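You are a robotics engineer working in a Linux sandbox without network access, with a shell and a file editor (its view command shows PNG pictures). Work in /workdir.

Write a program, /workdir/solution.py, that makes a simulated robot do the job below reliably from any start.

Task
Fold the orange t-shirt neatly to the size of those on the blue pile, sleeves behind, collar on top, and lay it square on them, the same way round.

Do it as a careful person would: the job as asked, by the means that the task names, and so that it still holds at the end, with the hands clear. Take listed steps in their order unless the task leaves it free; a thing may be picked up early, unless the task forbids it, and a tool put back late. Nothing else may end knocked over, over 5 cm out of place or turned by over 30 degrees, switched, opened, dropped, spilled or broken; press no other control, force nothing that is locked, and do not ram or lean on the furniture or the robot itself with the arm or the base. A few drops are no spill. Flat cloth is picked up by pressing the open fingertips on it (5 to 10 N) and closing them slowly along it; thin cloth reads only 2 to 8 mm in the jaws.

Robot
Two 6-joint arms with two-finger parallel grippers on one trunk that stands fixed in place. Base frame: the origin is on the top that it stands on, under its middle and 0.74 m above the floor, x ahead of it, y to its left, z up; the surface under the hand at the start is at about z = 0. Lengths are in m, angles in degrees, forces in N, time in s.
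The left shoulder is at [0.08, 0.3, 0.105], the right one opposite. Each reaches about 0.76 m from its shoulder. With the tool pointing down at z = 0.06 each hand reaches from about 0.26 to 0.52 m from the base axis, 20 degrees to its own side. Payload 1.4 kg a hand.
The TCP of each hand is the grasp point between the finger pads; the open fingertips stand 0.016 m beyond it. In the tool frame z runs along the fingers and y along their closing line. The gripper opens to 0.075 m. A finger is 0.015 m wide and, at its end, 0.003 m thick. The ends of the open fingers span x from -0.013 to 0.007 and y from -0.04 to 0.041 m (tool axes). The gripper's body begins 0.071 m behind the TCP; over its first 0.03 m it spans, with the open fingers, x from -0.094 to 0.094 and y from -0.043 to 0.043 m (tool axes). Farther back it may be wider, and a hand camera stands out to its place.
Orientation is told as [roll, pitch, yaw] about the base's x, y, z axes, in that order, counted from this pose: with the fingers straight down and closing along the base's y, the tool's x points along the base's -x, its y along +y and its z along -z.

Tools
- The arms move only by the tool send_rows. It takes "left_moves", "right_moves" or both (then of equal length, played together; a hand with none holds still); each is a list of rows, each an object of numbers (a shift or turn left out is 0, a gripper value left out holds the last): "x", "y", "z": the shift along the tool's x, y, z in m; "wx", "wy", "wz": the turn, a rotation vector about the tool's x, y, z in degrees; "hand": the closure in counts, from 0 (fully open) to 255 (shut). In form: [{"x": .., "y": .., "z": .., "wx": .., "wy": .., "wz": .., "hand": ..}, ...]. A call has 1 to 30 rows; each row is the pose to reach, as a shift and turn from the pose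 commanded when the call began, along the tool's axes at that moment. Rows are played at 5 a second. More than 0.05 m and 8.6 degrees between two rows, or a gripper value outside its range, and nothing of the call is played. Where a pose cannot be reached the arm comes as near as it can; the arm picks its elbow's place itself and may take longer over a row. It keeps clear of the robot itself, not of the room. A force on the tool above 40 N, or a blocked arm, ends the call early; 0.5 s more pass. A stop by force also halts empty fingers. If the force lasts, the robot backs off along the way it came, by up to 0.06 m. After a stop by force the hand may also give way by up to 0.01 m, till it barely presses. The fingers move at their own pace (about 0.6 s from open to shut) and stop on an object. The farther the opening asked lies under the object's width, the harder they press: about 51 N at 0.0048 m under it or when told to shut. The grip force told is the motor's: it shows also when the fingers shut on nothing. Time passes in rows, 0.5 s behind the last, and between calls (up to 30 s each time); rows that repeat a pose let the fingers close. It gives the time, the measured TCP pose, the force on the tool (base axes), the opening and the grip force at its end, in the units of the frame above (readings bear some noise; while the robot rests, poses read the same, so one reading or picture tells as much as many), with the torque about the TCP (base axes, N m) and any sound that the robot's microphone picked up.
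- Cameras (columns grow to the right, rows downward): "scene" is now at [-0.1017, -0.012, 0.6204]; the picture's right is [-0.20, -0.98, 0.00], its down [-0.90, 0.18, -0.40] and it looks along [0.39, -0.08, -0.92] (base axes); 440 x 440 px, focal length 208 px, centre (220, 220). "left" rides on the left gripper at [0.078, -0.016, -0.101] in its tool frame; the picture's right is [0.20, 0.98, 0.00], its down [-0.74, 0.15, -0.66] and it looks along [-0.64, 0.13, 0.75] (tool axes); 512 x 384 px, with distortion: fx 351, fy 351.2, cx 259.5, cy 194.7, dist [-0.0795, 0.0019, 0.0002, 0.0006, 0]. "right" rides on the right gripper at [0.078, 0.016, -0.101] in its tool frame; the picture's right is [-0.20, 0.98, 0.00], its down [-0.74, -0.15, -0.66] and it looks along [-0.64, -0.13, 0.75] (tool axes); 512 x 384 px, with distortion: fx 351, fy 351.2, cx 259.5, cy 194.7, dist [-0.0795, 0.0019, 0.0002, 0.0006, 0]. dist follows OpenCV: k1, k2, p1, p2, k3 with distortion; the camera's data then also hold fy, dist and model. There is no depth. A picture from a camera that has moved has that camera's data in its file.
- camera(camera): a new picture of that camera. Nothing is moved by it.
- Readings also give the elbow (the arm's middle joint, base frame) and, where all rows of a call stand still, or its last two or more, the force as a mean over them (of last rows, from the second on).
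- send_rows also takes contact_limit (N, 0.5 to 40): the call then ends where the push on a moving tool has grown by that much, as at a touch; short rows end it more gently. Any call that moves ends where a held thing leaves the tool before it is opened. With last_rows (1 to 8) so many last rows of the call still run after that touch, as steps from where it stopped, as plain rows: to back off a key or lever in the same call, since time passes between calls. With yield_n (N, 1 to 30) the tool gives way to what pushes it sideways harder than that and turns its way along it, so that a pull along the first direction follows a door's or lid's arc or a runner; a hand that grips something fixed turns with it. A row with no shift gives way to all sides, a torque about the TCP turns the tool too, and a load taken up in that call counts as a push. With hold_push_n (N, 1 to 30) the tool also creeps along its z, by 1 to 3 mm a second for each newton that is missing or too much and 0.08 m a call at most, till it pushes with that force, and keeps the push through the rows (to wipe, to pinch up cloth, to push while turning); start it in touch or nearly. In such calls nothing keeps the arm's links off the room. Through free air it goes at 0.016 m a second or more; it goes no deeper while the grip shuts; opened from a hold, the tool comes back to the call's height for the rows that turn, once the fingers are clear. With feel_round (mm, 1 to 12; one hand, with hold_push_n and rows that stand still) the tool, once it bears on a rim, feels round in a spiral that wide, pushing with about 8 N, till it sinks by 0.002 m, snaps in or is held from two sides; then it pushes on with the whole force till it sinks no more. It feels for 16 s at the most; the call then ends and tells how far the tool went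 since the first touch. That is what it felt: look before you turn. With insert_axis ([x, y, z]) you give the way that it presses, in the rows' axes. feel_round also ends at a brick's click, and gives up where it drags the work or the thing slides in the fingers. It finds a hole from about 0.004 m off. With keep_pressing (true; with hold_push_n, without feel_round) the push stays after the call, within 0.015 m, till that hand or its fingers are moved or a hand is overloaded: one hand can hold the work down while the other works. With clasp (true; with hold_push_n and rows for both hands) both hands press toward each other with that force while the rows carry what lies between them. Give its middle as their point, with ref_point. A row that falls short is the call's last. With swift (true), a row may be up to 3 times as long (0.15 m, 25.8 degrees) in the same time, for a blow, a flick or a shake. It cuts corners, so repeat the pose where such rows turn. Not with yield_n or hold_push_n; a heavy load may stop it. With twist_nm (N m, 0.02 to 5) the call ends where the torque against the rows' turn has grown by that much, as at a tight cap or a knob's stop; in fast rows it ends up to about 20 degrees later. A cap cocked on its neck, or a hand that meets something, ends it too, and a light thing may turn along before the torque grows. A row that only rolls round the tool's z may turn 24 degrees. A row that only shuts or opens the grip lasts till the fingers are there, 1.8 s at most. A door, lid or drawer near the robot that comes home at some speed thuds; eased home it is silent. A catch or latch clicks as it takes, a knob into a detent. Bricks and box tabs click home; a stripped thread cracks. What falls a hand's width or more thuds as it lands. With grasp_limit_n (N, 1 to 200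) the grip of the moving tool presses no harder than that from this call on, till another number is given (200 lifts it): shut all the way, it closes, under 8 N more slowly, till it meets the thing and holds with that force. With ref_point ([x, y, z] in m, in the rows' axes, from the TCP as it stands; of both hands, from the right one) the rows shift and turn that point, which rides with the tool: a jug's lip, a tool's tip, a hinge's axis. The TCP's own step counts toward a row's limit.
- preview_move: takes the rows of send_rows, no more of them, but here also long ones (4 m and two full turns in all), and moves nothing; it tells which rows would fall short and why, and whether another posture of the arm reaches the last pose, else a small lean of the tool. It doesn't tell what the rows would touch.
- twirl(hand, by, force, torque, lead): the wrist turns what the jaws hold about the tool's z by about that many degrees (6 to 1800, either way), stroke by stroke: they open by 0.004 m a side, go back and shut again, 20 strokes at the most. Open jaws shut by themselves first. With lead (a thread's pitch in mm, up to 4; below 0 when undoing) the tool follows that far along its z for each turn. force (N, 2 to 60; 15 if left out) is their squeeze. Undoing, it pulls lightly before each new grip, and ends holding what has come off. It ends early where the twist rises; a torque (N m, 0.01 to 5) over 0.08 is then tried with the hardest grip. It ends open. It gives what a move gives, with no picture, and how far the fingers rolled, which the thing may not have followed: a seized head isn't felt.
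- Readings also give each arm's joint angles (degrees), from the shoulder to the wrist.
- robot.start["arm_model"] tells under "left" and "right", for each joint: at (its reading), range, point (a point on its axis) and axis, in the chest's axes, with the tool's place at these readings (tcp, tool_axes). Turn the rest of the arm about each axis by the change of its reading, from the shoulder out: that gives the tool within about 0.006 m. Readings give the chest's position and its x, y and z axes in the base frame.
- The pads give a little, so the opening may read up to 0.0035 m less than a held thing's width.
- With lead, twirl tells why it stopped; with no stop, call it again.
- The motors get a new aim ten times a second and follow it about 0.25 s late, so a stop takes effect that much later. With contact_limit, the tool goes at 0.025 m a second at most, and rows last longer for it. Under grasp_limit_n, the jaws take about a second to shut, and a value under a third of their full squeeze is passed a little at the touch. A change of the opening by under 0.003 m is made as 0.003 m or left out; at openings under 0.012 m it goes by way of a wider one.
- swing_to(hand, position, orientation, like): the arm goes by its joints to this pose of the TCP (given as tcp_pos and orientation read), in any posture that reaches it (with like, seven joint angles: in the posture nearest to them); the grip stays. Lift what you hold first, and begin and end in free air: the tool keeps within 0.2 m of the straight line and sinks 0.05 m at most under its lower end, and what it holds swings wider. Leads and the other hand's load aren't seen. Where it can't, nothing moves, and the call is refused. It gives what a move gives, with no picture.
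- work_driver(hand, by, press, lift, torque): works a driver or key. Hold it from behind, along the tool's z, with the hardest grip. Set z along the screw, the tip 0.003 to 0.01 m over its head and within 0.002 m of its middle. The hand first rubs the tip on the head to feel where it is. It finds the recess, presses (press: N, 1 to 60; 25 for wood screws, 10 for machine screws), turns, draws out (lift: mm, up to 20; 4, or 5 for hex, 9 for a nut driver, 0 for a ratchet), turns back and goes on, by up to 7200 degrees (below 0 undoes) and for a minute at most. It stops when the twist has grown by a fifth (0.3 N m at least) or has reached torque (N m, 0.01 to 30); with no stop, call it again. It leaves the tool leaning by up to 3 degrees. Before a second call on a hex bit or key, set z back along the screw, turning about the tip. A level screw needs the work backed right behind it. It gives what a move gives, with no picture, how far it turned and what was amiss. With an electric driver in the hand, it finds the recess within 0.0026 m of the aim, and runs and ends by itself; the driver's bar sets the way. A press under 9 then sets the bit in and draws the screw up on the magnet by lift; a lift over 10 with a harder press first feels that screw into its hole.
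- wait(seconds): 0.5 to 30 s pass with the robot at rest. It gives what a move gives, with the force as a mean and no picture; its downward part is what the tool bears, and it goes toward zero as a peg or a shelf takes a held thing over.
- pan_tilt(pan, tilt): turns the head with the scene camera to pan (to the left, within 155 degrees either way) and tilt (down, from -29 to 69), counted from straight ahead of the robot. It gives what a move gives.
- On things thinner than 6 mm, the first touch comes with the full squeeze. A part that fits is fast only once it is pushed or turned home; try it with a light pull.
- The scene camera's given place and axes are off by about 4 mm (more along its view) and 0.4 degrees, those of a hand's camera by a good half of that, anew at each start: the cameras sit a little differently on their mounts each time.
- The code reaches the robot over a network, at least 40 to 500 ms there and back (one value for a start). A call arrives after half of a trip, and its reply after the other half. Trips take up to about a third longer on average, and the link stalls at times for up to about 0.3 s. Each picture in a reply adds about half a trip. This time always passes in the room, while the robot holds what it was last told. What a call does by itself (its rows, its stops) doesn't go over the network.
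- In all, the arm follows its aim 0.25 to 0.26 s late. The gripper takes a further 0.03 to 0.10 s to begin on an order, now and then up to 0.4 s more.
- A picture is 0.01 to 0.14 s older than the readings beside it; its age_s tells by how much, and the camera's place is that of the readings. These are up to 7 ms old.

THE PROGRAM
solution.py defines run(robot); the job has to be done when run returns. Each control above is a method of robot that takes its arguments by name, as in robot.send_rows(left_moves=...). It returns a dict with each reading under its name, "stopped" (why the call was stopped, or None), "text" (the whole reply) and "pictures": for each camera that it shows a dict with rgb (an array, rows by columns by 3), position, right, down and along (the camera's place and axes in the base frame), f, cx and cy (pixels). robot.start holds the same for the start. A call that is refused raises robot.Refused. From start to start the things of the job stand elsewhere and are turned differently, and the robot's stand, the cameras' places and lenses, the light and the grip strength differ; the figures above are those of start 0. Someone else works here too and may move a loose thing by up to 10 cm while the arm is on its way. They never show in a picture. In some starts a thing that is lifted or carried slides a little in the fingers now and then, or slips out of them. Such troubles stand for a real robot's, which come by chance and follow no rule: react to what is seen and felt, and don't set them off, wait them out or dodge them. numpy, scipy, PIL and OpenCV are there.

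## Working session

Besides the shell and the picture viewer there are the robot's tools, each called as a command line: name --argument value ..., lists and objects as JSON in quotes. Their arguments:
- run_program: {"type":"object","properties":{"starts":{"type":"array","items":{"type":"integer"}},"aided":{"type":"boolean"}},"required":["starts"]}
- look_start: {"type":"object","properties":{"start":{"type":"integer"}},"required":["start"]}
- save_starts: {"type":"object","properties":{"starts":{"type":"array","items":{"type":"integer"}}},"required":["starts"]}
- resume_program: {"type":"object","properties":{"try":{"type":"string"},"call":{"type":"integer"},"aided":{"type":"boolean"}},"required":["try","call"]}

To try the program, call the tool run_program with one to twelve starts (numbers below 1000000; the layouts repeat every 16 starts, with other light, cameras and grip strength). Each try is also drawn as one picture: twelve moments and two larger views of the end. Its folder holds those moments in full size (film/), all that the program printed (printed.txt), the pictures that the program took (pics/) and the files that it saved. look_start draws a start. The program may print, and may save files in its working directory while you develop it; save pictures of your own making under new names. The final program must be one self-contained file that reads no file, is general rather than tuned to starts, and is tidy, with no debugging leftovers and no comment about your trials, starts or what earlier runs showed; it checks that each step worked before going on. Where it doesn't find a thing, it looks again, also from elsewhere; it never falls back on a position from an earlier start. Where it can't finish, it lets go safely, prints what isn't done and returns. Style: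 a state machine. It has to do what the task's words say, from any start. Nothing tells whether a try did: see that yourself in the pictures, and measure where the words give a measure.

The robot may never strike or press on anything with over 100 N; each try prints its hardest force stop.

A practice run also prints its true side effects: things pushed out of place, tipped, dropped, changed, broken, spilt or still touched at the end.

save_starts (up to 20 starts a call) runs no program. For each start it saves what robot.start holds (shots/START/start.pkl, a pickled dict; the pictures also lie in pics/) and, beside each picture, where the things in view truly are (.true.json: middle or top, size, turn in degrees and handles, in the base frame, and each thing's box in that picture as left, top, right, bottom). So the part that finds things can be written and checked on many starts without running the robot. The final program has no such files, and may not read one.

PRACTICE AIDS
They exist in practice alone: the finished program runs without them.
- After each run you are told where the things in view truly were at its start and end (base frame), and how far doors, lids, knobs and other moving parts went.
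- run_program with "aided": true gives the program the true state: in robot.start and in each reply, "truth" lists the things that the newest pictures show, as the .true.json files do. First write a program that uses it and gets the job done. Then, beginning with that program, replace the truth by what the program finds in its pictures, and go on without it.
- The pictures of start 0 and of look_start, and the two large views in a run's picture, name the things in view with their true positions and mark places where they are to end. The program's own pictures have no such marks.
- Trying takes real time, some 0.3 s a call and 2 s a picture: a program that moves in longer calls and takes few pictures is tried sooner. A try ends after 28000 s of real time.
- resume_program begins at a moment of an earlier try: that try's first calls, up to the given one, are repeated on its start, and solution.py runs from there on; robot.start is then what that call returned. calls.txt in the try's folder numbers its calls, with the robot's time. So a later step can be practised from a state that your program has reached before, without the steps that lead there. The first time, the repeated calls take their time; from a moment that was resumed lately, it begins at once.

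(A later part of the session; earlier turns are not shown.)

```bash
cd /workdir; cat src/d_moves.py src/b_see.py
```

```text
# ---------------------------------------------------------------- handling cloth

PRESS_Z = -0.004                            # aimed at this far under the top, the fingertips press with 5 to 10 N
PRESS_LAG = (0.003, 0.022)                  # and stay above their aim by this much, and this share of their reach
HEAP_TOP = 0.025
ALL_LAYERS = 0.0033                         # the jaws read at least this on the whole packet
ROLL_LIMIT = np.radians(105)
HANG_CLEAR, SWING_OUT = 0.055, 0.02         # hanging cloth clears the table by this; it is swung out beyond its place
CROSS_TRAVEL = 0.34                         # from the shoulders' foremost point to their last; it sets the packet's length
# The way still to go, the height, and the share of the roll that the wrists have made.
CROSS_ARC = ((CROSS_TRAVEL, 0.13, 0), (0.21, 0.175, 0), (0.105, 0.15, 0.2), (0.03, 0.08, 1), (0, 0.032, 1))
CROSS_TAUT = 0.003                          # each hand keeps this far outward, so that the neck doesn't sag
CROSS_ROLL = np.radians(75)                 # rolled inward, the fingers let the collar turn over with the rest


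def azimuth(side, xy):
    return heading(np.asarray(xy)[..., :2] - ARM_BASE[side])


def wrist_pose(side, tip, pitch, roll=0.0):
    return tip, wrist_frame(side, tip, np.array([pitch, 0.0, roll]))


PARKED = {side: wrist_pose(side, np.array([0.4, 0.31 * SIGN[side], 0.34]), np.radians(-22)) for side in SIDES}


def park(hands, sides=SIDES):
    """Takes the hands up and out of the scene camera's way."""
    sides = [side for side in sides if side in hands.adrift or np.linalg.norm(hands.tip(side) - PARKED[side][0]) > 0.002]
    up = {side: [(at(hands.tip(side)[:2], max(hands.tip(side)[2], 0.15)), None, FULL_OPENING)] for side in sides}
    away = {side: up[side] + [(*PARKED[side], None)] for side in sides}
    with contextlib.suppress(Stopped):
        if not hands.adrift & set(sides) and sides and hands.can_follow(away):
            hands.follow(away, step=0.12, swift=True)
        elif sides and hands.can_follow(up):
            hands.follow(up)
    for side in sorted(sides, key=lambda side: -SIGN[side] * hands.tip(side)[1]):
        if side in hands.adrift or np.linalg.norm(hands.measured(side)[0] - PARKED[side][0]) > 0.025:
            hands.swing(side, *PARKED[side])


class Grip:
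    """A pinch at a spot. At a border one finger stays on the spot and the other sweeps in from outside."""

    def __init__(self, spot, inward, opening=0.048, slack=90, border=True, floor=0.0, thick=False):
        self.spot, self.inward, self.opening, self.slack, self.border = spot, unit(inward), opening, slack, border
        self.frame, self.floor, self.thick = None, floor, thick

    def tip(self, frame, opening, z):
        closing = frame[..., 1]
        return at(self.spot, self.floor + z) - closing * (closing[..., :2] @ self.inward)[..., None] * self.border * opening / 2

    def pose(self, opening, z):
        return self.tip(self.frame, opening, z), self.frame, opening

    def make_room(self, table):
        """Moves inward where the outer finger would stand off the table or at the pile; on the pile, well inside its top."""
        pile = table.pile
        if self.floor >= table.pile_top:
            self.opening, self.border, within = 0.04, False, np.array([pile.length, pile.width]) / 2 - [0.055, 0.045]
            self.spot = pile.point(*np.clip(pile.own(self.spot), -within, within))
        outer = self.spot - self.opening * self.inward
        crowded = min(0.026 - pile.distance(outer), 0.015)
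        self.spot = self.spot + self.inward * self.border * np.clip(max(0.012 - table.inside(outer), crowded), 0, 0.04)

    def choices(self, table, side, goal, turn):
        """The frames that can make it, with their costs; later the hand is to come to each goal, turned by its turn."""
        twist, flip, tilt = (np.radians(values.ravel()) for values in np.meshgrid(
            np.linspace(-self.slack, self.slack, 2 * int(np.ceil(self.slack / 15)) + 1), (-90, 90), np.arange(-50, 51, 5)))
        lean = turned(-at(left_of(self.inward), 0), np.radians(9 if self.thick else 4) * self.border)
        frames = lean @ tool_frame(heading(self.inward) + twist + flip, tilt)
        tips = self.tip(frames, self.opening, 0.0)
        usable = table.usable(side, tips, frames) & table.usable(side, tips + [0, 0, 0.04], frames)
        fingers = balls_on_hand(tips, frames, np.array([[0, sign * (self.opening / 2 + out), -up] for sign in (-1, 1)
                                                        for out, up in ((0, 0), (0.01, table.pile_top))]))
        usable &= (table.pile.distance(fingers[..., :2]).min(-1) > 0.014) | (self.floor >= table.pile_top)
        usable &= table.inside(fingers[:, ::2, :2]).min(-1) > 0.003
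        roll = solve_arm(side, tips, frames)[0][:, 5]
        later_rolls = roll[:, None] - turn + azimuth(side, goal) - azimuth(side, self.spot)
        excess = np.maximum(0, np.abs(later_rolls).max(-1) - ROLL_LIMIT)
        costs = 2 * tilt ** 2 + 0.3 * np.abs(tilt) + 0.6 * np.abs(twist) + 0.02 * roll ** 4 + 0.4 * excess + 0.5 * excess ** 2
        costs += 50 * np.maximum(0, 0.035 - room_to_body(side, arm_balls(side, tips, frames)))
        best = [k for k in costs.argsort() if usable[k]][:120]
        if not best:
            raise Trouble(f"the {side} hand cannot pinch at {self.spot.round(3)}")
        return frames[best], costs[best]


def choose_frames(hands, grips, goals, turns=(0.0, 0.0)):
    """Gives each grip the frame that suits it, the two arms clear of each other; returns the cost of them."""
    turns = dict(zip(SIDES, np.broadcast_to(turns, 2)))
    for grip in grips.values():
        grip.make_room(hands.table)
    options = {side: grips[side].choices(hands.table, side, goals[side], turns[side]) if side in grips
               else (hands.aim[side][1][None], np.zeros(1)) for side in SIDES}
    balls = {side: arm_balls(side, grips[side].tip(frames, 0, 0.01) if side in grips
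                             else hands.tip(side)[None], frames) for side, (frames, _) in options.items()}
    room = room_between(balls["left"][:, None], balls["right"])
    costs = options["left"][1][:, None] + options["right"][1] + 60 * np.maximum(0, 0.03 - room)
    best = np.unravel_index(costs.argmin(), costs.shape)
    if room[best] < 2 * ARM_ROOM:
        raise Trouble("the hands would be in each other's way")
    for side, k in zip(SIDES, best):
        if side in grips:
            grips[side].frame = options[side][0][k]
    return costs[best]


def pinch(hands, grips, patch, levels=(CLOTH_TOP,)):
    """Each hand looks at its spot, presses its open fingertips on it and closes them; an empty one tries again."""
    approach = {side: [grip.pose(grip.opening, z) for z in (0.12, 0.07)] for side, grip in grips.items()}
    if not hands.can_follow(approach):
        park(hands)
    hands.follow(approach, step=0.12, swift=True)
    waiting = dict(grips)
    for attempt in range(3):
        hands.follow({side: [grip.pose(grip.opening, 0.032)] for side, grip in waiting.items()})
        if attempt > 0:
            shift_grips(hands, waiting, [grip.spot + 0.009 * grip.inward * (grip.border and not grip.thick) for grip in waiting.values()])
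        elif patch is not None:
            shift_grips(hands, grips, [sighted(hands, side, grip.spot, patch, grip.floor + np.array(levels)) for side, grip in grips.items()])
        press = touch(hands, waiting, PRESS_Z - 0.002 * attempt)
        for side, grip in waiting.items():
            wanted = np.polyval(PRESS_LAG[::-1], np.linalg.norm(grip.spot - ARM_BASE[side])) * (1 + 0.2 * attempt)
            press[side] -= np.clip(wanted + hands.lag(side)[2], -0.012, 0.008 if patch is not None else 0.0)
        steps = int(max(grip.opening for grip in waiting.values()) / 0.0095) + 1
        hands.follow({side: [grip.pose(opening, press[side]) for opening in np.linspace(grip.opening, 0, steps + 1)[1:]]
                      + [grip.pose(0, z) for z in (press[side] + 0.0015, press[side] + 0.003, max(press[side], 0) + 0.006, 0.022)]
                      for side, grip in waiting.items()})
        hands.robot.note("held", {s: hands.width(s) for s in waiting})  # DBG
        waiting = {side: grip for side, grip in grips.items()
                   if not hands.holds(side) or grip.thick and attempt < 2 and hands.width(side) < ALL_LAYERS}
        if not waiting:
            return
    raise Trouble("the fingers keep closing on nothing")


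def shift_grips(hands, grips, spots):
    """Moves the grips to these spots, or as far toward them as the arms have room for."""
    planned = np.array([grip.spot for grip in grips.values()])
    for share in (1, 0.6, 0.3, 0):
        for grip, spot in zip(grips.values(), planned + share * (spots - planned)):
            grip.spot = spot
        if hands.can_follow({side: [grip.pose(grip.opening, 0.015), grip.pose(grip.opening, 2 * PRESS_Z), grip.pose(0, 2 * PRESS_Z)]
                             for side, grip in grips.items()}):
            if share < 1: hands.robot.note("SHIFT SHARE", share)  # DBG
            return


def touch(hands, grips, depth):
    """Sets the open fingertips down, less deep where that was too hard; returns the height aimed at for each hand."""
    try:
        hands.follow({side: [grip.pose(grip.opening, z) for z in (0.03, 0.015, 0.005, depth, depth)] for side, grip in grips.items()})
    except Stopped:
        depth += 0.006
        hands.follow({side: [grip.pose(grip.opening, z) for z in (0.03, 0.02, 0.012, 0.006, depth, depth)] for side, grip in grips.items()})
    hands.robot.note("touch", {s: (hands.lag(s).round(4).tolist(), hands.reading[s + "_ft_force"][2]) for s in grips})  # DBG
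    return dict.fromkeys(grips, depth)


def sighted(hands, side, spot, patch, levels):
    """Where this hand has to be sent to come to the spot, as its own camera sees it."""
    picture = hands.picture(side)
    hidden = finger_pixels(picture, *hands.measured(side), hands.width(side))
    shift, fit = seen_shift(picture, hidden, patch, levels, spot)
    hands.robot.note("shift", side, shift, "fit %.2f" % fit, "lag", hands.lag(side).round(4), "tilt %.0f" % np.degrees(np.arccos(-hands.aim[side][1][2, 2])))  # DBG
    if fit < 0.3:
        raise Trouble("the shirt is no longer where it was seen")
    return spot + shift + 0.5 * hands.lag(side)[:2]


def let_go(hands, sides, gap=0.028):
    paths = {}
    for side in sides:
        tip, fingers = hands.tip(side), hands.aim[side][1][:, 2]
        paths[side] = [(tip - back * fingers + [0, 0, up], None, opening) for back, up, opening in (
            (0, 0.002, gap), (0.008, 0.003, gap), (0.03, 0.005, gap), (0.04, 0.035, 0.06))]
    hands.follow(paths)


def fold_over(hands, inward, reach):
    """Carries each pinched edge in an arc over a line that lies reach inward of it."""
    paths = {}
    for side, radius in reach.items():
        spot, frame, radius = hands.tip(side)[:2], hands.aim[side][1], radius - 0.004
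        lean = np.radians(30) if radius < 0.08 else 0.0
        paths[side] = [(at(spot + radius * (1 - np.cos(angle)) * inward, 0.012 + 0.8 * radius * np.sin(angle)),
                        turned(at(left_of(inward), 0), lean * angle / np.pi) @ frame, None)
                       for angle in np.radians(np.arange(30, 181, 30))]
    hands.follow({side: paths.get(side, [(hands.tip(side), None, None)] * 6) for side in SIDES}, step=0.03)


def trial_paths(goals, frames, way):
    """The last of the shoulders' way in the cross fold, for the empty hands."""
    return {side: [(at(goal - back * way, z), frames[side], 0.02) for back, z in ((0.05, 0.13), (0.025, 0.085), (0, 0.04))]
            for side, goal in zip(SIDES, goals)}


def sight_goals(hands, paths, patch):
    """The empty hands try the places that they are to come to later; returns the corrected places."""
    hands.follow({side: path + path[-1:] for side, path in paths.items()}, step=0.12, swift=True)
    seen = np.array([sighted(hands, side, hands.tip(side)[:2], patch, [CLOTH_TOP]) for side in SIDES])
    hands.follow({side: [(hands.tip(side) + [0, 0, 0.045], None, None)] for side in SIDES}, step=0.12, swift=True)
    return seen


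def cross_paths(grips, ends, rolls, frames):
    """The shoulders' way in the cross fold: up and forward, which draws the strip along, then back over it."""
    paths = {}
    for side, (first, goal), (_, other_goal), roll in zip(SIDES, ends, ends[::-1], rolls):
        taut = CROSS_TAUT * unit(goal - other_goal)
        paths[side] = [(at(grips[side].spot, 0.05), None, None)] + [
            (at(goal + taut + back / CROSS_TRAVEL * (first - goal), z),
             frames[side] if frames and share == 1 else grips[side].frame @ turned(UPRIGHT, -share * roll), None)
            for back, z, share in CROSS_ARC]
    return paths


def brushing(grip, end, turn, level):
    """The way of open fingers that go along at one height, turning evenly, and then rise."""
    return [(at(grip.spot + share * (end - grip.spot), level + up), turned(UPRIGHT, share * turn) @ grip.frame, None)
            for share, up in [(0, 0.003)] + [(share, 0) for share in np.linspace(0, 1, 7)] + [(1, 0), (1, 0.02), (1, 0.05)]]


def stroke(hands, side, grip, end, turn, above):
    """Feels for the cloth's top with the open fingers and goes along that far above it; below 0 they press on it."""
    hands.follow({side: [grip.pose(grip.opening, z) for z in (0.12, 0.05)]}, step=0.12, swift=True)
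    hands.follow({side: [grip.pose(grip.opening, z) for z in (0.03, 0.015, 0.002, 0.002)]})
    hands.robot.note("stroke lag", hands.lag(side).round(4))  # DBG
    hands.follow({side: brushing(grip, end, turn, hands.measured(side)[0][2] + above)}, step=0.03)


class Held:
    """Cloth in the hands. A station gives their middle, its height, the slant of their line from y, and the pitch."""

    def __init__(self, hands, sides):
        self.hands, self.sides = hands, sides
        tips = np.array([hands.tip(side)[:2] for side in sides])
        self.middle, self.span = tips.mean(0), np.linalg.norm(tips[0] - tips[-1])
        self.slant = heading(-left_of(tips[0] - tips[-1])) if len(sides) == 2 else 0.0
        self.rolls = {side: wrist_angles(side, *hands.aim[side])[2] - azimuth(side, hands.tip(side)) + self.slant
                      for side in sides}

    def paths(self, stations):
        paths = {side: [] for side in self.sides}
        for middle, z, slant, pitch in stations:
            for side in self.sides:
                tip = at(middle + SIGN[side] * self.span / 2 * left_of(direction(slant)), z)
                roll = np.clip(self.rolls[side] + azimuth(side, tip) - slant, -ROLL_LIMIT, ROLL_LIMIT)
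                paths[side].append((*wrist_pose(side, tip, np.radians(pitch), roll), None))
        return paths

    def go(self, stations, step=0.045, swift=False):
        self.hands.follow(self.paths(stations), step, swift)

    def whole(self):
        return all(self.hands.holds(side) for side in self.sides)

    def measured_span(self):
        return np.linalg.norm(self.hands.measured("left")[0] - self.hands.measured("right")[0])

    def pull_taut(self, station, step):
        """Widens the span till the arms lag behind it."""
        while len(self.sides) == 2 and self.whole() and self.span < 0.55:
            self.hands.robot.note("span %.3f lag %.4f" % (self.span, self.span - self.measured_span()))  # DBG
            if self.span - self.measured_span() > 0.011:
                self.span = self.measured_span() + 0.001
                return
            self.span += step
            self.go([station])

    def hang(self, lay, depth, step):
        """Lifts the cloth free of the table and pulls it taut."""
        middle = np.array([0.4, np.clip(lay.middle[1], -0.08, 0.08)])
        station = (middle, depth + HANG_CLEAR, 0.5 * lay.slant, -25)
        self.go([(self.middle, 0.12, self.slant, -80),
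                 ((self.middle + middle) / 2, 0.75 * depth, (self.slant + station[2]) / 2, -45), station], 0.07, swift=True)
        self.pull_taut(station, step)

    def lay_down(self, lay, depth):
        """Shakes the cloth out, swings its lower end outward and draws it flat toward the robot."""
        top, start = depth + HANG_CLEAR, max(depth - 0.145, 0.2)
        for short in (0, 0.02, 0.04, 0.07, 0.1):
            far = depth + SWING_OUT - short
            strokes = [(start, top - drop, -25) for drop in (0, 0.09, 0, 0.09, 0, 0, 0)]
            strokes += [(out, top, -25) for out in np.linspace(start, far, 4)[1:]]
            strokes += [(min(z + 0.003, far - 0.75 * (top - z)), z, np.interp(z, (0.08, top), (-80, -25)))
                        for z in np.linspace(top, 0.09, round(top / 0.06))[1:]]
            strokes += [(0.055, 0.055, -83), (0.027, 0.03, -87), (0.01, 0.017, -91), (0.0, 0.006, -95)]
            try:
                rows = self.hands.plan(self.paths([(lay.middle + out * direction(lay.slant), z, lay.slant, pitch)
                                                   for out, z, pitch in strokes]), 0.1, swift=True)
            except Trouble as trouble:
                self.hands.robot.note("lay shortened", short, trouble)  # DBG
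                self.span -= short / 4
                continue
            self.hands.robot.note("lay", lay.middle.round(3), np.degrees(lay.slant).round(), "depth %.3f" % depth, len(strokes), len(rows[self.sides[0]]))  # DBG
            return self.hands.play(rows, swift=True)
        raise Trouble("the cloth cannot be laid where there is room for it")
# ---------------------------------------------------------------- seeing

CELL = 0.002                                # the top view's grid
MAP_X, MAP_Y = 0.8, 0.6                     # its far and left borders
MAP_SHAPE = (420, 600)
FINGER_HULL = np.array([[x, y, z] for z, xs, ys in ((0.0, (-0.004, 0.004), (-0.001, 0.004)),
                                                    (-0.075, (-0.02, 0.02), (-0.001, 0.026)))
                        for x in xs for y in ys])


def to_cell(xy):
    """Column and row of the top view."""
    xy = np.asarray(xy, float)
    return np.stack([MAP_Y - xy[..., 1], MAP_X - xy[..., 0]], -1) / CELL


def from_cell(cell):
    cell = np.asarray(cell, float)
    return np.stack([MAP_X - cell[..., 1] * CELL, MAP_Y - cell[..., 0] * CELL], -1)


MAP_XY = from_cell(np.stack(np.meshgrid(np.arange(MAP_SHAPE[1]), np.arange(MAP_SHAPE[0])), -1))


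def project(picture, points):
    ray = points - picture["position"]
    depth = np.maximum(ray @ picture["along"], 1e-3)
    x, y = ray @ picture["right"] / depth, ray @ picture["down"] / depth
    if "dist" in picture:
        r2 = np.minimum(x * x + y * y, 2.0)
        bulge = 1 + picture["dist"][0] * r2 + picture["dist"][1] * r2 * r2
        x, y = x * bulge, y * bulge
    return np.stack([picture["cx"] + picture["f"] * x, picture["cy"] + picture.get("fy", picture["f"]) * y], -1)


def top_view(picture, height):
    """The picture as a map of the level plane at that height."""
    pixels = project(picture, np.dstack([MAP_XY, np.full(MAP_SHAPE, height)])) - 0.5
    return cv2.remap(np.ascontiguousarray(picture["rgb"]), pixels.astype(np.float32), None, cv2.INTER_CUBIC)


def disc(radius):
    return cv2.getStructuringElement(cv2.MORPH_ELLIPSE, (2 * radius + 1, 2 * radius + 1))


def largest_patch(mask):
    count, labels, stats, _ = cv2.connectedComponentsWithStats(mask.astype(np.uint8))
    if count < 2:
        return np.zeros(mask.shape, bool)
    return labels == 1 + stats[1:, cv2.CC_STAT_AREA].argmax()


def is_orange(view):
    r, g, b = np.moveaxis(view.astype(np.float32), -1, 0)
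    return (r - b > 0.42 * r) & (r - g > 0.27 * r) & (r > 35)


def is_blue(view):
    r, g, b = np.moveaxis(view.astype(np.float32), -1, 0)
    return (b - r > 0.4 * b) & (b > 50)


def orange_patch(view):
    closed = cv2.morphologyEx(is_orange(view).astype(np.uint8), cv2.MORPH_CLOSE, disc(2))
    return ndimage.binary_fill_holes(largest_patch(closed))


def blue_patch(view):
    opened = cv2.morphologyEx(is_blue(view).astype(np.uint8), cv2.MORPH_OPEN, disc(2))
    return ndimage.binary_fill_holes(largest_patch(opened))


def finger_pixels(picture, tip, frame, opening):
    """Where the hand's own fingers cover its picture."""
    covered = np.zeros(picture["rgb"].shape[:2], np.uint8)
    for sign in (-1, 1):
        corners = FINGER_HULL * [1, sign, 1] + [0, sign * opening / 2, 0]
        outline = cv2.convexHull(project(picture, tip + corners @ frame.T).astype(np.int32))
        cv2.fillConvexPoly(covered, outline, 1)
    return cv2.dilate(covered, disc(5)) > 0


def seen_shift(picture, hidden, patch, levels, spot):
    """How far from its place in the patch a hand's camera sees the outline round this spot, and how well it fits."""
    signs = np.where(is_orange(picture["rgb"]), 1.0, -1.0) * ~hidden
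    seen = np.min([top_view({**picture, "rgb": signs.astype(np.float32)}, level) for level in levels], 0)
    seen *= np.exp(-((MAP_XY - spot) ** 2).sum(-1) / (2 * 0.04 ** 2))
    search, reach = 16, 45
    centre = tuple(np.round(to_cell(spot)).astype(float))
    window = cv2.getRectSubPix(seen, (2 * reach + 1,) * 2, centre)
    outline = cv2.getRectSubPix(np.where(patch, 1, -1).astype(np.float32), (2 * (reach + search) + 1,) * 2, centre)
    cells = np.stack(np.meshgrid(*[np.arange(-search, search + 1)] * 2), -1)
    score = cv2.matchTemplate(outline, window, cv2.TM_CCORR) - 0.35 * (cells ** 2).sum(-1)
    return CELL * cells.reshape(-1, 2)[score.argmax()][::-1], score.max() / (np.abs(window).sum() + 1e-6)


def sample(grid, xy):
    cell = np.round(to_cell(xy)).astype(int)
    return grid[cell[..., 1].clip(0, MAP_SHAPE[0] - 1), cell[..., 0].clip(0, MAP_SHAPE[1] - 1)]


def is_dark(view):
    """Dark as the grippers are, and the floor."""
    near = (np.abs(MAP_XY - [0.27, 0]) < [0.17, 0.35]).all(-1)
    return view.max(-1) < 0.5 * np.percentile(view[near, 1], 70)


def matched(body, spots, signs, evidence, reach, turn, reluctance):
    """The body, shifted and turned so that its spots (in its own axes) agree best with a map of evidence."""
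    evidence, best = cv2.GaussianBlur(evidence.astype(np.float32), (0, 0), 1.5), np.zeros(3)
    for scale, steps in ((1, 21), (0.2, 15)):
        shifts, turns = np.linspace(-1, 1, steps) * reach * scale, np.linspace(-1, 1, 9) * turn * scale
        changes = best + np.stack(np.meshgrid(shifts, shifts, turns), -1).reshape(-1, 3)
        axes = direction(heading(body.axis) + changes[:, 2:])
        places = body.centre + changes[:, None, :2] + spots[:, :1] * axes + spots[:, 1:] * left_of(axes)
        scores = (sample(evidence, places) * signs).mean(-1) - reluctance * np.linalg.norm(changes * [1, 1, 0.08], axis=1)
        best = changes[scores.argmax()]
    return body.moved(body.centre + best[:2], direction(heading(body.axis) + best[2]))


def signed_distance(mask):
    """Distance to the mask's border in m, positive inside."""
    inside = cv2.distanceTransform(mask.astype(np.uint8), cv2.DIST_L2, 5)
    outside = cv2.distanceTransform((~mask).astype(np.uint8), cv2.DIST_L2, 5)
    return (inside - outside + np.where(mask, -0.5, 0.5)) * CELL
```

```bash
cd /workdir; cat src/a_arm.py
```

```text
import contextlib
import itertools

import cv2
import numpy as np
from scipy import ndimage, optimize
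from scipy.spatial.transform import Rotation

# ---------------------------------------------------------------- the arms

SIDES = ("left", "right")
SIGN = {"left": 1, "right": -1}
ARM_BASE = {"left": np.array([0.06, 0.3]), "right": np.array([0.06, -0.3])}
SHOULDER = np.array([0.02, 0.105])          # out from the first axis, and up
UPPER_ARM, FOREARM, FOREARM_BEND = 0.264, 0.2522, np.radians(13.76)
WRIST_LINK = 0.074
TIP_BEYOND_TCP = 0.016
WRIST_TO_TIP = np.array([0.044, 0.0, 0.166 + TIP_BEYOND_TCP])   # tool axes
JOINT_LOW = np.radians([-140, -60, 20, -85, -80, -114])
JOINT_HIGH = np.radians([140, 115, 168, 85, 80, 114])
UPRIGHT = [0, 0, 1]
TOOL_DOWN = np.diag([-1.0, 1.0, -1.0])
TOOL_AHEAD = np.array([[0.0, 0, 1], [0, 1, 0], [-1, 0, 0]])
FULL_OPENING = 0.075
ELBOW_SIDEWAYS = 0.365                      # the elbows may always go this far out
GRIPPER_BALLS = np.array([[0, 0.035, -0.015], [0, -0.035, -0.015], [-0.078, 0.052, -0.073], [-0.078, -0.052, -0.073],
                          [-0.06, 0, -0.1], [-0.01, 0.055, -0.085], [-0.01, -0.055, -0.085], [0.087, -0.02, -0.122],
                          [-0.045, 0, -0.176]])          # of the left hand; the right one mirrors it
ARM_RADII = np.array([0.018, 0.018, 0.019, 0.019, 0.036, 0.018, 0.018, 0.016, 0.041,    # gripper
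                      0.042, 0.049, 0.09, 0.08, 0.04, 0.04])                            # wrist, upper arm, forearm
HULL_BALLS = np.array([[0, 0, -0.1], [-0.075, 0.035, -0.1], [-0.075, -0.035, -0.1], [0.08, 0, -0.124], -WRIST_TO_TIP])
HULL_RADII = np.array([0.05, 0.025, 0.025, 0.028, 0.048])                               # housing, camera, wrist
ARM_ROOM = 0.006                            # kept free between the arms
HEAD_POST = np.array([[0.024, 0, 0], [-0.194, 0, 0.5]])
ROW_TURN = np.radians(8.1)
STATION_GAPS = (0.05, 0.017)                # the wrist is checked this often along a path; more often where it is tight
WRIST_OFFSETS = np.radians(np.stack(np.meshgrid(
    np.arange(-50, 121, 10), np.arange(-45, 46, 15), np.arange(-45, 46, 15)), -1).reshape(-1, 3))


class Trouble(Exception):
    """A step that cannot be carried out as planned."""


class Stopped(Trouble):
    """A move that ended early."""


def unit(v):
    v = np.asarray(v, float)
    return v / (np.linalg.norm(v, axis=-1, keepdims=True) + 1e-12)


def heading(v):
    return np.arctan2(v[..., 1], v[..., 0])


def direction(angle):
    return np.stack([np.cos(angle), np.sin(angle)], -1)


def left_of(v):
    return np.asarray(v)[..., ::-1] * [-1, 1]


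def at(xy, z):
    return np.insert(np.asarray(xy, float), 2, z, axis=-1)


def turned(axis, angle):
    return Rotation.from_rotvec(unit(axis) * np.asarray(angle, float)[..., None]).as_matrix()


def nearest_turn(angle, to):
    return to + (angle - to + np.pi) % (2 * np.pi) - np.pi


def resampled(values, given, wanted):
    return np.stack([np.interp(wanted, given, column) for column in values.T], -1)


def tool_frame(yaw, tilt):
    """Tool axes with the fingers leaning by tilt toward yaw and closing level, across yaw."""
    angles = np.stack(np.broadcast_arrays(-np.asarray(tilt, float), yaw), -1)
    return Rotation.from_euler("yz", angles).as_matrix() @ TOOL_DOWN


def solve_arm(side, tip, frame):
    """Closed-form inverse kinematics for any number of poses: joints, reachable, elbow, wrist."""
    wrist = tip - frame @ WRIST_TO_TIP
    out = wrist[..., :2] - ARM_BASE[side]
    swing = np.arctan2(out[..., 1], out[..., 0])
    ahead = np.stack([np.cos(swing), np.sin(swing), 0 * swing], -1)
    across = np.stack([-np.sin(swing), np.cos(swing), 0 * swing], -1)
    fingers = frame[..., 2]
    splay = np.arcsin(np.clip((fingers * across).sum(-1), -1, 1))
    pitch = np.arctan2(fingers[..., 2], (fingers * ahead).sum(-1))
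    r = np.linalg.norm(out, axis=-1) - WRIST_LINK * np.cos(pitch) - SHOULDER[0]
    z = wrist[..., 2] - WRIST_LINK * np.sin(pitch) - SHOULDER[1]
    cos_bend = (r * r + z * z - UPPER_ARM ** 2 - FOREARM ** 2) / (2 * UPPER_ARM * FOREARM)
    bend = np.arccos(np.clip(cos_bend, -1, 1))
    upper = np.arctan2(z, r) + np.arctan2(FOREARM * np.sin(bend), UPPER_ARM + FOREARM * np.cos(bend))
    fore = upper - bend - FOREARM_BEND
    below = ahead * np.sin(pitch)[..., None] - np.cos(pitch)[..., None] * [0, 0, 1]
    roll = np.arctan2(-(frame[..., 1] * below).sum(-1), (frame[..., 0] * below).sum(-1))
    joints = np.stack([swing, np.pi / 2 - upper, bend + FOREARM_BEND, fore - pitch, splay, roll], -1)
    elbow = at(ARM_BASE[side], SHOULDER[1]) + ahead * (SHOULDER[0] + UPPER_ARM * np.cos(upper))[..., None]
    elbow[..., 2] += UPPER_ARM * np.sin(upper)
    reachable = ((joints > JOINT_LOW) & (joints < JOINT_HIGH)).all(-1) & (np.abs(cos_bend) < 0.96)
    return joints, reachable, elbow, wrist


def distance_to_segment(points, a, b):
    along, offset = (b - a)[..., None, :], points - a[..., None, :]
    t = np.clip((offset * along).sum(-1) / (along * along).sum(-1), 0, 1)
    return np.linalg.norm(offset - t[..., None] * along, axis=-1)


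def balls_on_hand(tip, frame, centres):
    return tip[..., None, :] + np.swapaxes(frame @ centres.T, -1, -2)


def arm_balls(side, tip, frame):
    joints, _, elbow, wrist = solve_arm(side, tip, frame)
    swing, pitch = joints[..., 0], np.pi / 2 - joints[..., 1:4].sum(-1)
    link = np.stack([np.cos(swing) * np.cos(pitch), np.sin(swing) * np.cos(pitch), np.sin(pitch)], -1)
    back = np.stack([-np.cos(swing) * np.sin(pitch), -np.sin(swing) * np.sin(pitch), np.cos(pitch)], -1)
    upper_arm = elbow + 0.6 * (at(ARM_BASE[side], SHOULDER[1]) - elbow)
    forearm = [elbow + share * (wrist - 0.072 * link - elbow) for share in (0.48, 0.72)]
    gripper = balls_on_hand(tip, frame, GRIPPER_BALLS * [1, SIGN[side], 1])
    return np.concatenate([gripper, np.stack([wrist + 0.065 * back, wrist - 0.072 * link, elbow, upper_arm, *forearm], -2)], -2)


def room_between(balls, others):
    """The gap between two arms, each given by its balls."""
    gaps = np.linalg.norm(balls[..., :, None, :] - others[..., None, :, :], axis=-1)
    return (gaps - ARM_RADII[:, None] - ARM_RADII).min((-1, -2))


def room_to_body(side, balls):
    """How far the hand stays from its upper arm, from the arms' feet and columns, and from the head's post."""
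    hand, elbow = balls[..., :9, :], balls[..., 11, :]
    gaps = [distance_to_segment(hand, at(ARM_BASE[side], SHOULDER[1]), elbow) - 0.052, distance_to_segment(hand, *HEAD_POST) - 0.039]
    for base, girth in ((ARM_BASE[side], 0.057), (ARM_BASE[other(side)], 0.075)):
        foot = at(base, 0.016)
        gaps += [distance_to_segment(hand, foot + [-0.011, 0.06, 0], foot + [-0.011, -0.06, 0]) - 0.064,
                 distance_to_segment(hand, foot, at(base, SHOULDER[1])) - girth]
    wrist = distance_to_segment(balls[..., 9:11, :], *HEAD_POST) - 0.039
    return (np.concatenate([np.min(gaps, 0), wrist], -1) - ARM_RADII[:11]).min(-1)


class Oblong:
    """A rectangle on the table; axis points along its length."""

    def __init__(self, centre, axis, length, width):
        self.centre, self.axis, self.length, self.width = np.asarray(centre, float), unit(axis), length, width

    def point(self, along, across):
        return self.centre + along * self.axis + across * left_of(self.axis)

    def own(self, xy):
        return (xy - self.centre) @ np.c_[self.axis, left_of(self.axis)]

    def corners(self):
        return self.point(np.array([[0.5], [0.5], [-0.5], [-0.5]]) * self.length, np.array([[0.5], [-0.5], [-0.5], [0.5]]) * self.width)

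    def moved(self, centre, axis):
        return Oblong(centre, axis, self.length, self.width)

    def distance(self, xy):
        """Distance from its border, negative inside."""
        beyond = np.abs(self.own(xy)) - [self.length / 2, self.width / 2]
        return np.linalg.norm(np.maximum(beyond, 0), axis=-1) + np.minimum(beyond.max(-1), 0)


class Table:
    """What stands round the hands: the top with its edges, the room at the sides, and the pile."""

    def __init__(self):
        self.far, self.edge, self.room = 0.5, dict.fromkeys(SIDES, 0.4), dict.fromkeys(SIDES, 0.42)
        self.pile, self.pile_top = None, 0.042

    def inside(self, xy):
        return np.minimum.reduce([self.far - xy[..., 0], self.edge["left"] - xy[..., 1], self.edge["right"] + xy[..., 1]])

    def floor(self, xy):
        return self.pile_top * (self.pile.distance(xy) < 0)

    def usable(self, side, tip, frame, margin=1.0):
        _, reachable, elbow, _ = solve_arm(side, tip, frame)
        hull = balls_on_hand(tip, frame, HULL_BALLS)
        gaps = [hull[..., 2], self.room["left"] - hull[..., 1], self.room["right"] + hull[..., 1]]
        if self.pile is not None:
            gaps.append(np.hypot(np.maximum(self.pile.distance(hull[..., :2]), 0),
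                                 np.maximum(hull[..., 2] - self.pile_top, 0)) - 0.008)
        clear = (np.min(gaps, 0) - HULL_RADII).min(-1) > 0.006 * margin
        clear &= SIGN[side] * elbow[..., 1] < max(ELBOW_SIDEWAYS, self.room[side] - 0.06)
        return reachable & clear & (room_to_body(side, arm_balls(side, tip, frame)) > 0.015 * margin)


def wrist_angles(side, tip, frame):
    """Pitch in the arm's plane, splay out of it and roll, the last two kept within their ranges."""
    joints = solve_arm(side, tip, frame)[0]
    pitch = np.pi / 2 - joints[1] - joints[2] - joints[3]
    return np.r_[pitch, np.clip(joints[4:], JOINT_LOW[4:] + 1e-3, JOINT_HIGH[4:] - 1e-3)]


def wrist_frame(side, tip, angles):
    local = Rotation.from_euler("YZX", angles.reshape(-1, 3) * [-1, 1, 1]).as_matrix() @ TOOL_AHEAD
    local = local.reshape(*angles.shape, 3)
    out = tip[..., :2] - ARM_BASE[side]
    aside = np.clip((local @ WRIST_TO_TIP)[..., 1] / np.linalg.norm(out, axis=-1), -1, 1)
    swing = np.arctan2(out[..., 1], out[..., 0]) - np.arcsin(aside)
    return Rotation.from_euler("z", swing.reshape(-1, 1)).as_matrix().reshape(local.shape) @ local


def eased_wrist(table, side, tips, wanted, others):
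    """Wrist angles along a path that keep it in reach and clear, as near to the wanted ones as may be."""
    angles = wanted[1:, None] + WRIST_OFFSETS
    spots = np.broadcast_to(tips[1:, None], angles.shape)
    frames = wrist_frame(side, spots, angles)
    usable = table.usable(side, spots, frames)
    offsets, totals, trail = np.zeros((1, 3)), np.zeros(1), []
    for k, good in enumerate(usable):
        if not good.any():
            raise Trouble(f"the {side} hand cannot reach {tips[k + 1].round(3)}")
        options = WRIST_OFFSETS[good]
        cost = (options ** 2).sum(-1) * (10 if tips[k + 1, 2] < 0.03 else 1)
        if others is not None:
            room = room_between(arm_balls(side, spots[k, good], frames[k, good]), others[k + 1])
            cost = cost + 400 * np.maximum(0, ARM_ROOM + 0.012 - room)
        best = cost.argsort()[:150]
        steps = totals[:, None] + 4 * ((offsets[:, None] - options[best]) ** 2).sum(-1)
        offsets, totals = options[best], steps.min(0) + cost[best]
        trail.append((offsets, steps.argmin(0)))
    eased, choice = wanted.copy(), totals.argmin()
    for k in range(len(trail), 0, -1):
        eased[k] += trail[k - 1][0][choice]
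        choice = trail[k - 1][1][choice]
    return eased


def other(side):
    return SIDES[1 - SIDES.index(side)]


class Hands:
    """Moves the fingertips along paths in the base frame and keeps track of the commanded poses."""

    def __init__(self, robot, table):
        self.robot, self.table = robot, table
        self.reading = robot.start
        self.aim = {side: self.measured(side) for side in SIDES}
        self.opening = dict.fromkeys(SIDES, FULL_OPENING)
        self.adrift = set(SIDES)            # hands whose aims are taken from readings, so some millimetres off

    def measured(self, side):
        frame = Rotation.from_euler("xyz", self.reading[side + "_orientation"], degrees=True).as_matrix() @ TOOL_DOWN
        return np.array(self.reading[side + "_tcp_pos"]) + TIP_BEYOND_TCP * frame[:, 2], frame

    def tip(self, side):
        return self.aim[side][0].copy()

    def lag(self, side):
        return self.aim[side][0] - self.measured(side)[0]

    def width(self, side):
        return self.reading[side + "_gripper_width"]

    def holds(self, side):
        return self.opening[side] == 0 and self.width(side) > 0.0004

    def picture(self, camera):
        return self.robot.camera(camera=camera)["pictures"][camera]

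    def swing(self, side, tip, frame):
        angles = Rotation.from_matrix(frame @ TOOL_DOWN).as_euler("xyz", degrees=True)
        tcp = tip - TIP_BEYOND_TCP * frame[:, 2]
        self.reading = self.robot.swing_to(hand=side, position=tcp.tolist(), orientation=angles.tolist())
        self.aim[side] = (tip, frame)
        self.adrift.discard(side)

    def plan(self, paths, step=0.045, swift=False):
        """Rows for paths: per hand, equally many waypoints (tip, frame or None, opening or None)."""
        waypoints = {side: self._states(side, path) for side, path in paths.items()}
        for gap in STATION_GAPS:
            states = self._timed(waypoints, gap, step, swift)
            if self._room(states).min() > min(ARM_ROOM, self._room({}).min() - 0.002):
                return {side: list(zip(*self._poses(side, state), state[:, 6])) for side, state in states.items()}
        raise Trouble("the arms would come too near each other")

    def _timed(self, states, gap, step, swift):
        """The eased states, one for each row."""
        lengths = np.max([np.linalg.norm(np.diff(state[:, :3], axis=0), axis=1) for state in states.values()], 0)
        corners = np.r_[0, np.cumsum(np.ceil(lengths / gap + 1e-6))].astype(int)
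        states = {side: resampled(state, corners, np.arange(corners[-1] + 1)) for side, state in states.items()}
        self._ease(states)
        fine = np.linspace(0, corners[-1], 8 * corners[-1] + 1)
        sizes = np.max([self._row_sizes(side, resampled(state, np.arange(len(state)), fine), step, swift)
                        for side, state in states.items()], 0)
        progress = np.r_[0, np.cumsum(sizes + 1e-6)]
        marks = [np.linspace(a, b, int(b - a + 0.999) + 1 + (b - a < 1e-3))[1:]
                 for a, b in zip(progress[8 * corners[:-1]], progress[8 * corners[1:]])]
        times = np.interp(np.concatenate(marks), progress, fine)
        return {side: resampled(state, np.arange(len(state)), times) for side, state in states.items()}

    def can_follow(self, paths):
        try:
            return bool(self.plan(paths))
        except Trouble:
            return False

    def first_open(self, ways):
        """The first of these paths that the hands can follow."""
        for paths in ways:
            if self.can_follow(paths):
                return paths
        raise Trouble("no way is open to the hands")

    def _states(self, side, path):
        """Tip, wrist angles and opening: as they are now, then at each waypoint."""
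        (tip, frame), opening = self.aim[side], self.opening[side]
        states = [np.r_[tip, wrist_angles(side, tip, frame), opening]]
        for tip, new_frame, new_opening in path:
            frame = frame if new_frame is None else new_frame
            opening = opening if new_opening is None else new_opening
            states.append(np.r_[tip, wrist_angles(side, np.asarray(tip, float), frame), opening])
        return np.array(states)

    @staticmethod
    def _poses(side, state):
        return state[:, :3], wrist_frame(side, state[:, :3], state[:, 3:6])

    def _balls(self, side, states):
        return arm_balls(side, *(self._poses(side, states[side]) if side in states else self.aim[side]))

    def _room(self, states):
        return room_between(*(self._balls(side, states) for side in SIDES))

    def _ease(self, states):
        """Turns the wrists away from what was asked where the reach or the other arm needs it."""
        wanted = {side: state[:, 3:6].copy() for side, state in states.items()}
        for side, state in states.items():
            if not self.table.usable(side, *self._poses(side, state[1:]), margin=0.3).all():
                state[:, 3:6] = eased_wrist(self.table, side, state[:, :3], wanted[side], None)
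        for side in 2 * list(states):
            if self._room(states)[1:].min() > ARM_ROOM + 0.004:
                return
            others = np.broadcast_to(self._balls(other(side), states), (len(states[side]), len(ARM_RADII), 3))
            states[side][:, 3:6] = eased_wrist(self.table, side, states[side][:, :3], wanted[side], others)

    def _row_sizes(self, side, state, step, swift):
        tips, frames = self._poses(side, state)
        shifts = np.linalg.norm(np.diff(tips - TIP_BEYOND_TCP * frames[:, :, 2], axis=0), axis=1)
        turns = Rotation.from_matrix(np.swapaxes(frames[:-1], 1, 2) @ frames[1:]).magnitude()
        return np.maximum(shifts / step, turns / (3 * ROW_TURN if swift else ROW_TURN))

    def follow(self, paths, step=0.045, swift=False):
        self.play(self.plan(paths, step, swift), swift)

    def play(self, rows, swift=False):
        for first in range(0, len(next(iter(rows.values()))), 30):
            call = {"swift": True} if swift else {}
            for side, part in rows.items():
                part = part[first:first + 30]
                call[side + "_moves"] = [self._row(side, *pose) for pose in part]
                self.aim[side], self.opening[side] = part[-1][:2], part[-1][2]
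            self.reading = self.robot.send_rows(**call)
            astray = max(np.linalg.norm(self.lag(side)) for side in rows) > 0.05
            if self.reading["stopped"] or astray or "out of reach" in self.reading["text"]:
                self.adrift.update(rows)
                self.aim.update({side: self.measured(side) for side in rows})
                raise Stopped(f"a move ended early: {self.reading['stopped'] or 'it fell short'}")

    def _row(self, side, tip, frame, opening):
        tip0, frame0 = self.aim[side]
        shift = frame0.T @ (tip - tip0 - TIP_BEYOND_TCP * (frame - frame0)[:, 2])
        turn = Rotation.from_matrix(frame0.T @ frame).as_rotvec(degrees=True)
        values = [*shift, *turn, np.clip(255 * (1 - opening / FULL_OPENING), 0, 255)]
        return dict(zip(("x", "y", "z", "wx", "wy", "wz", "hand"), map(float, values)))
```

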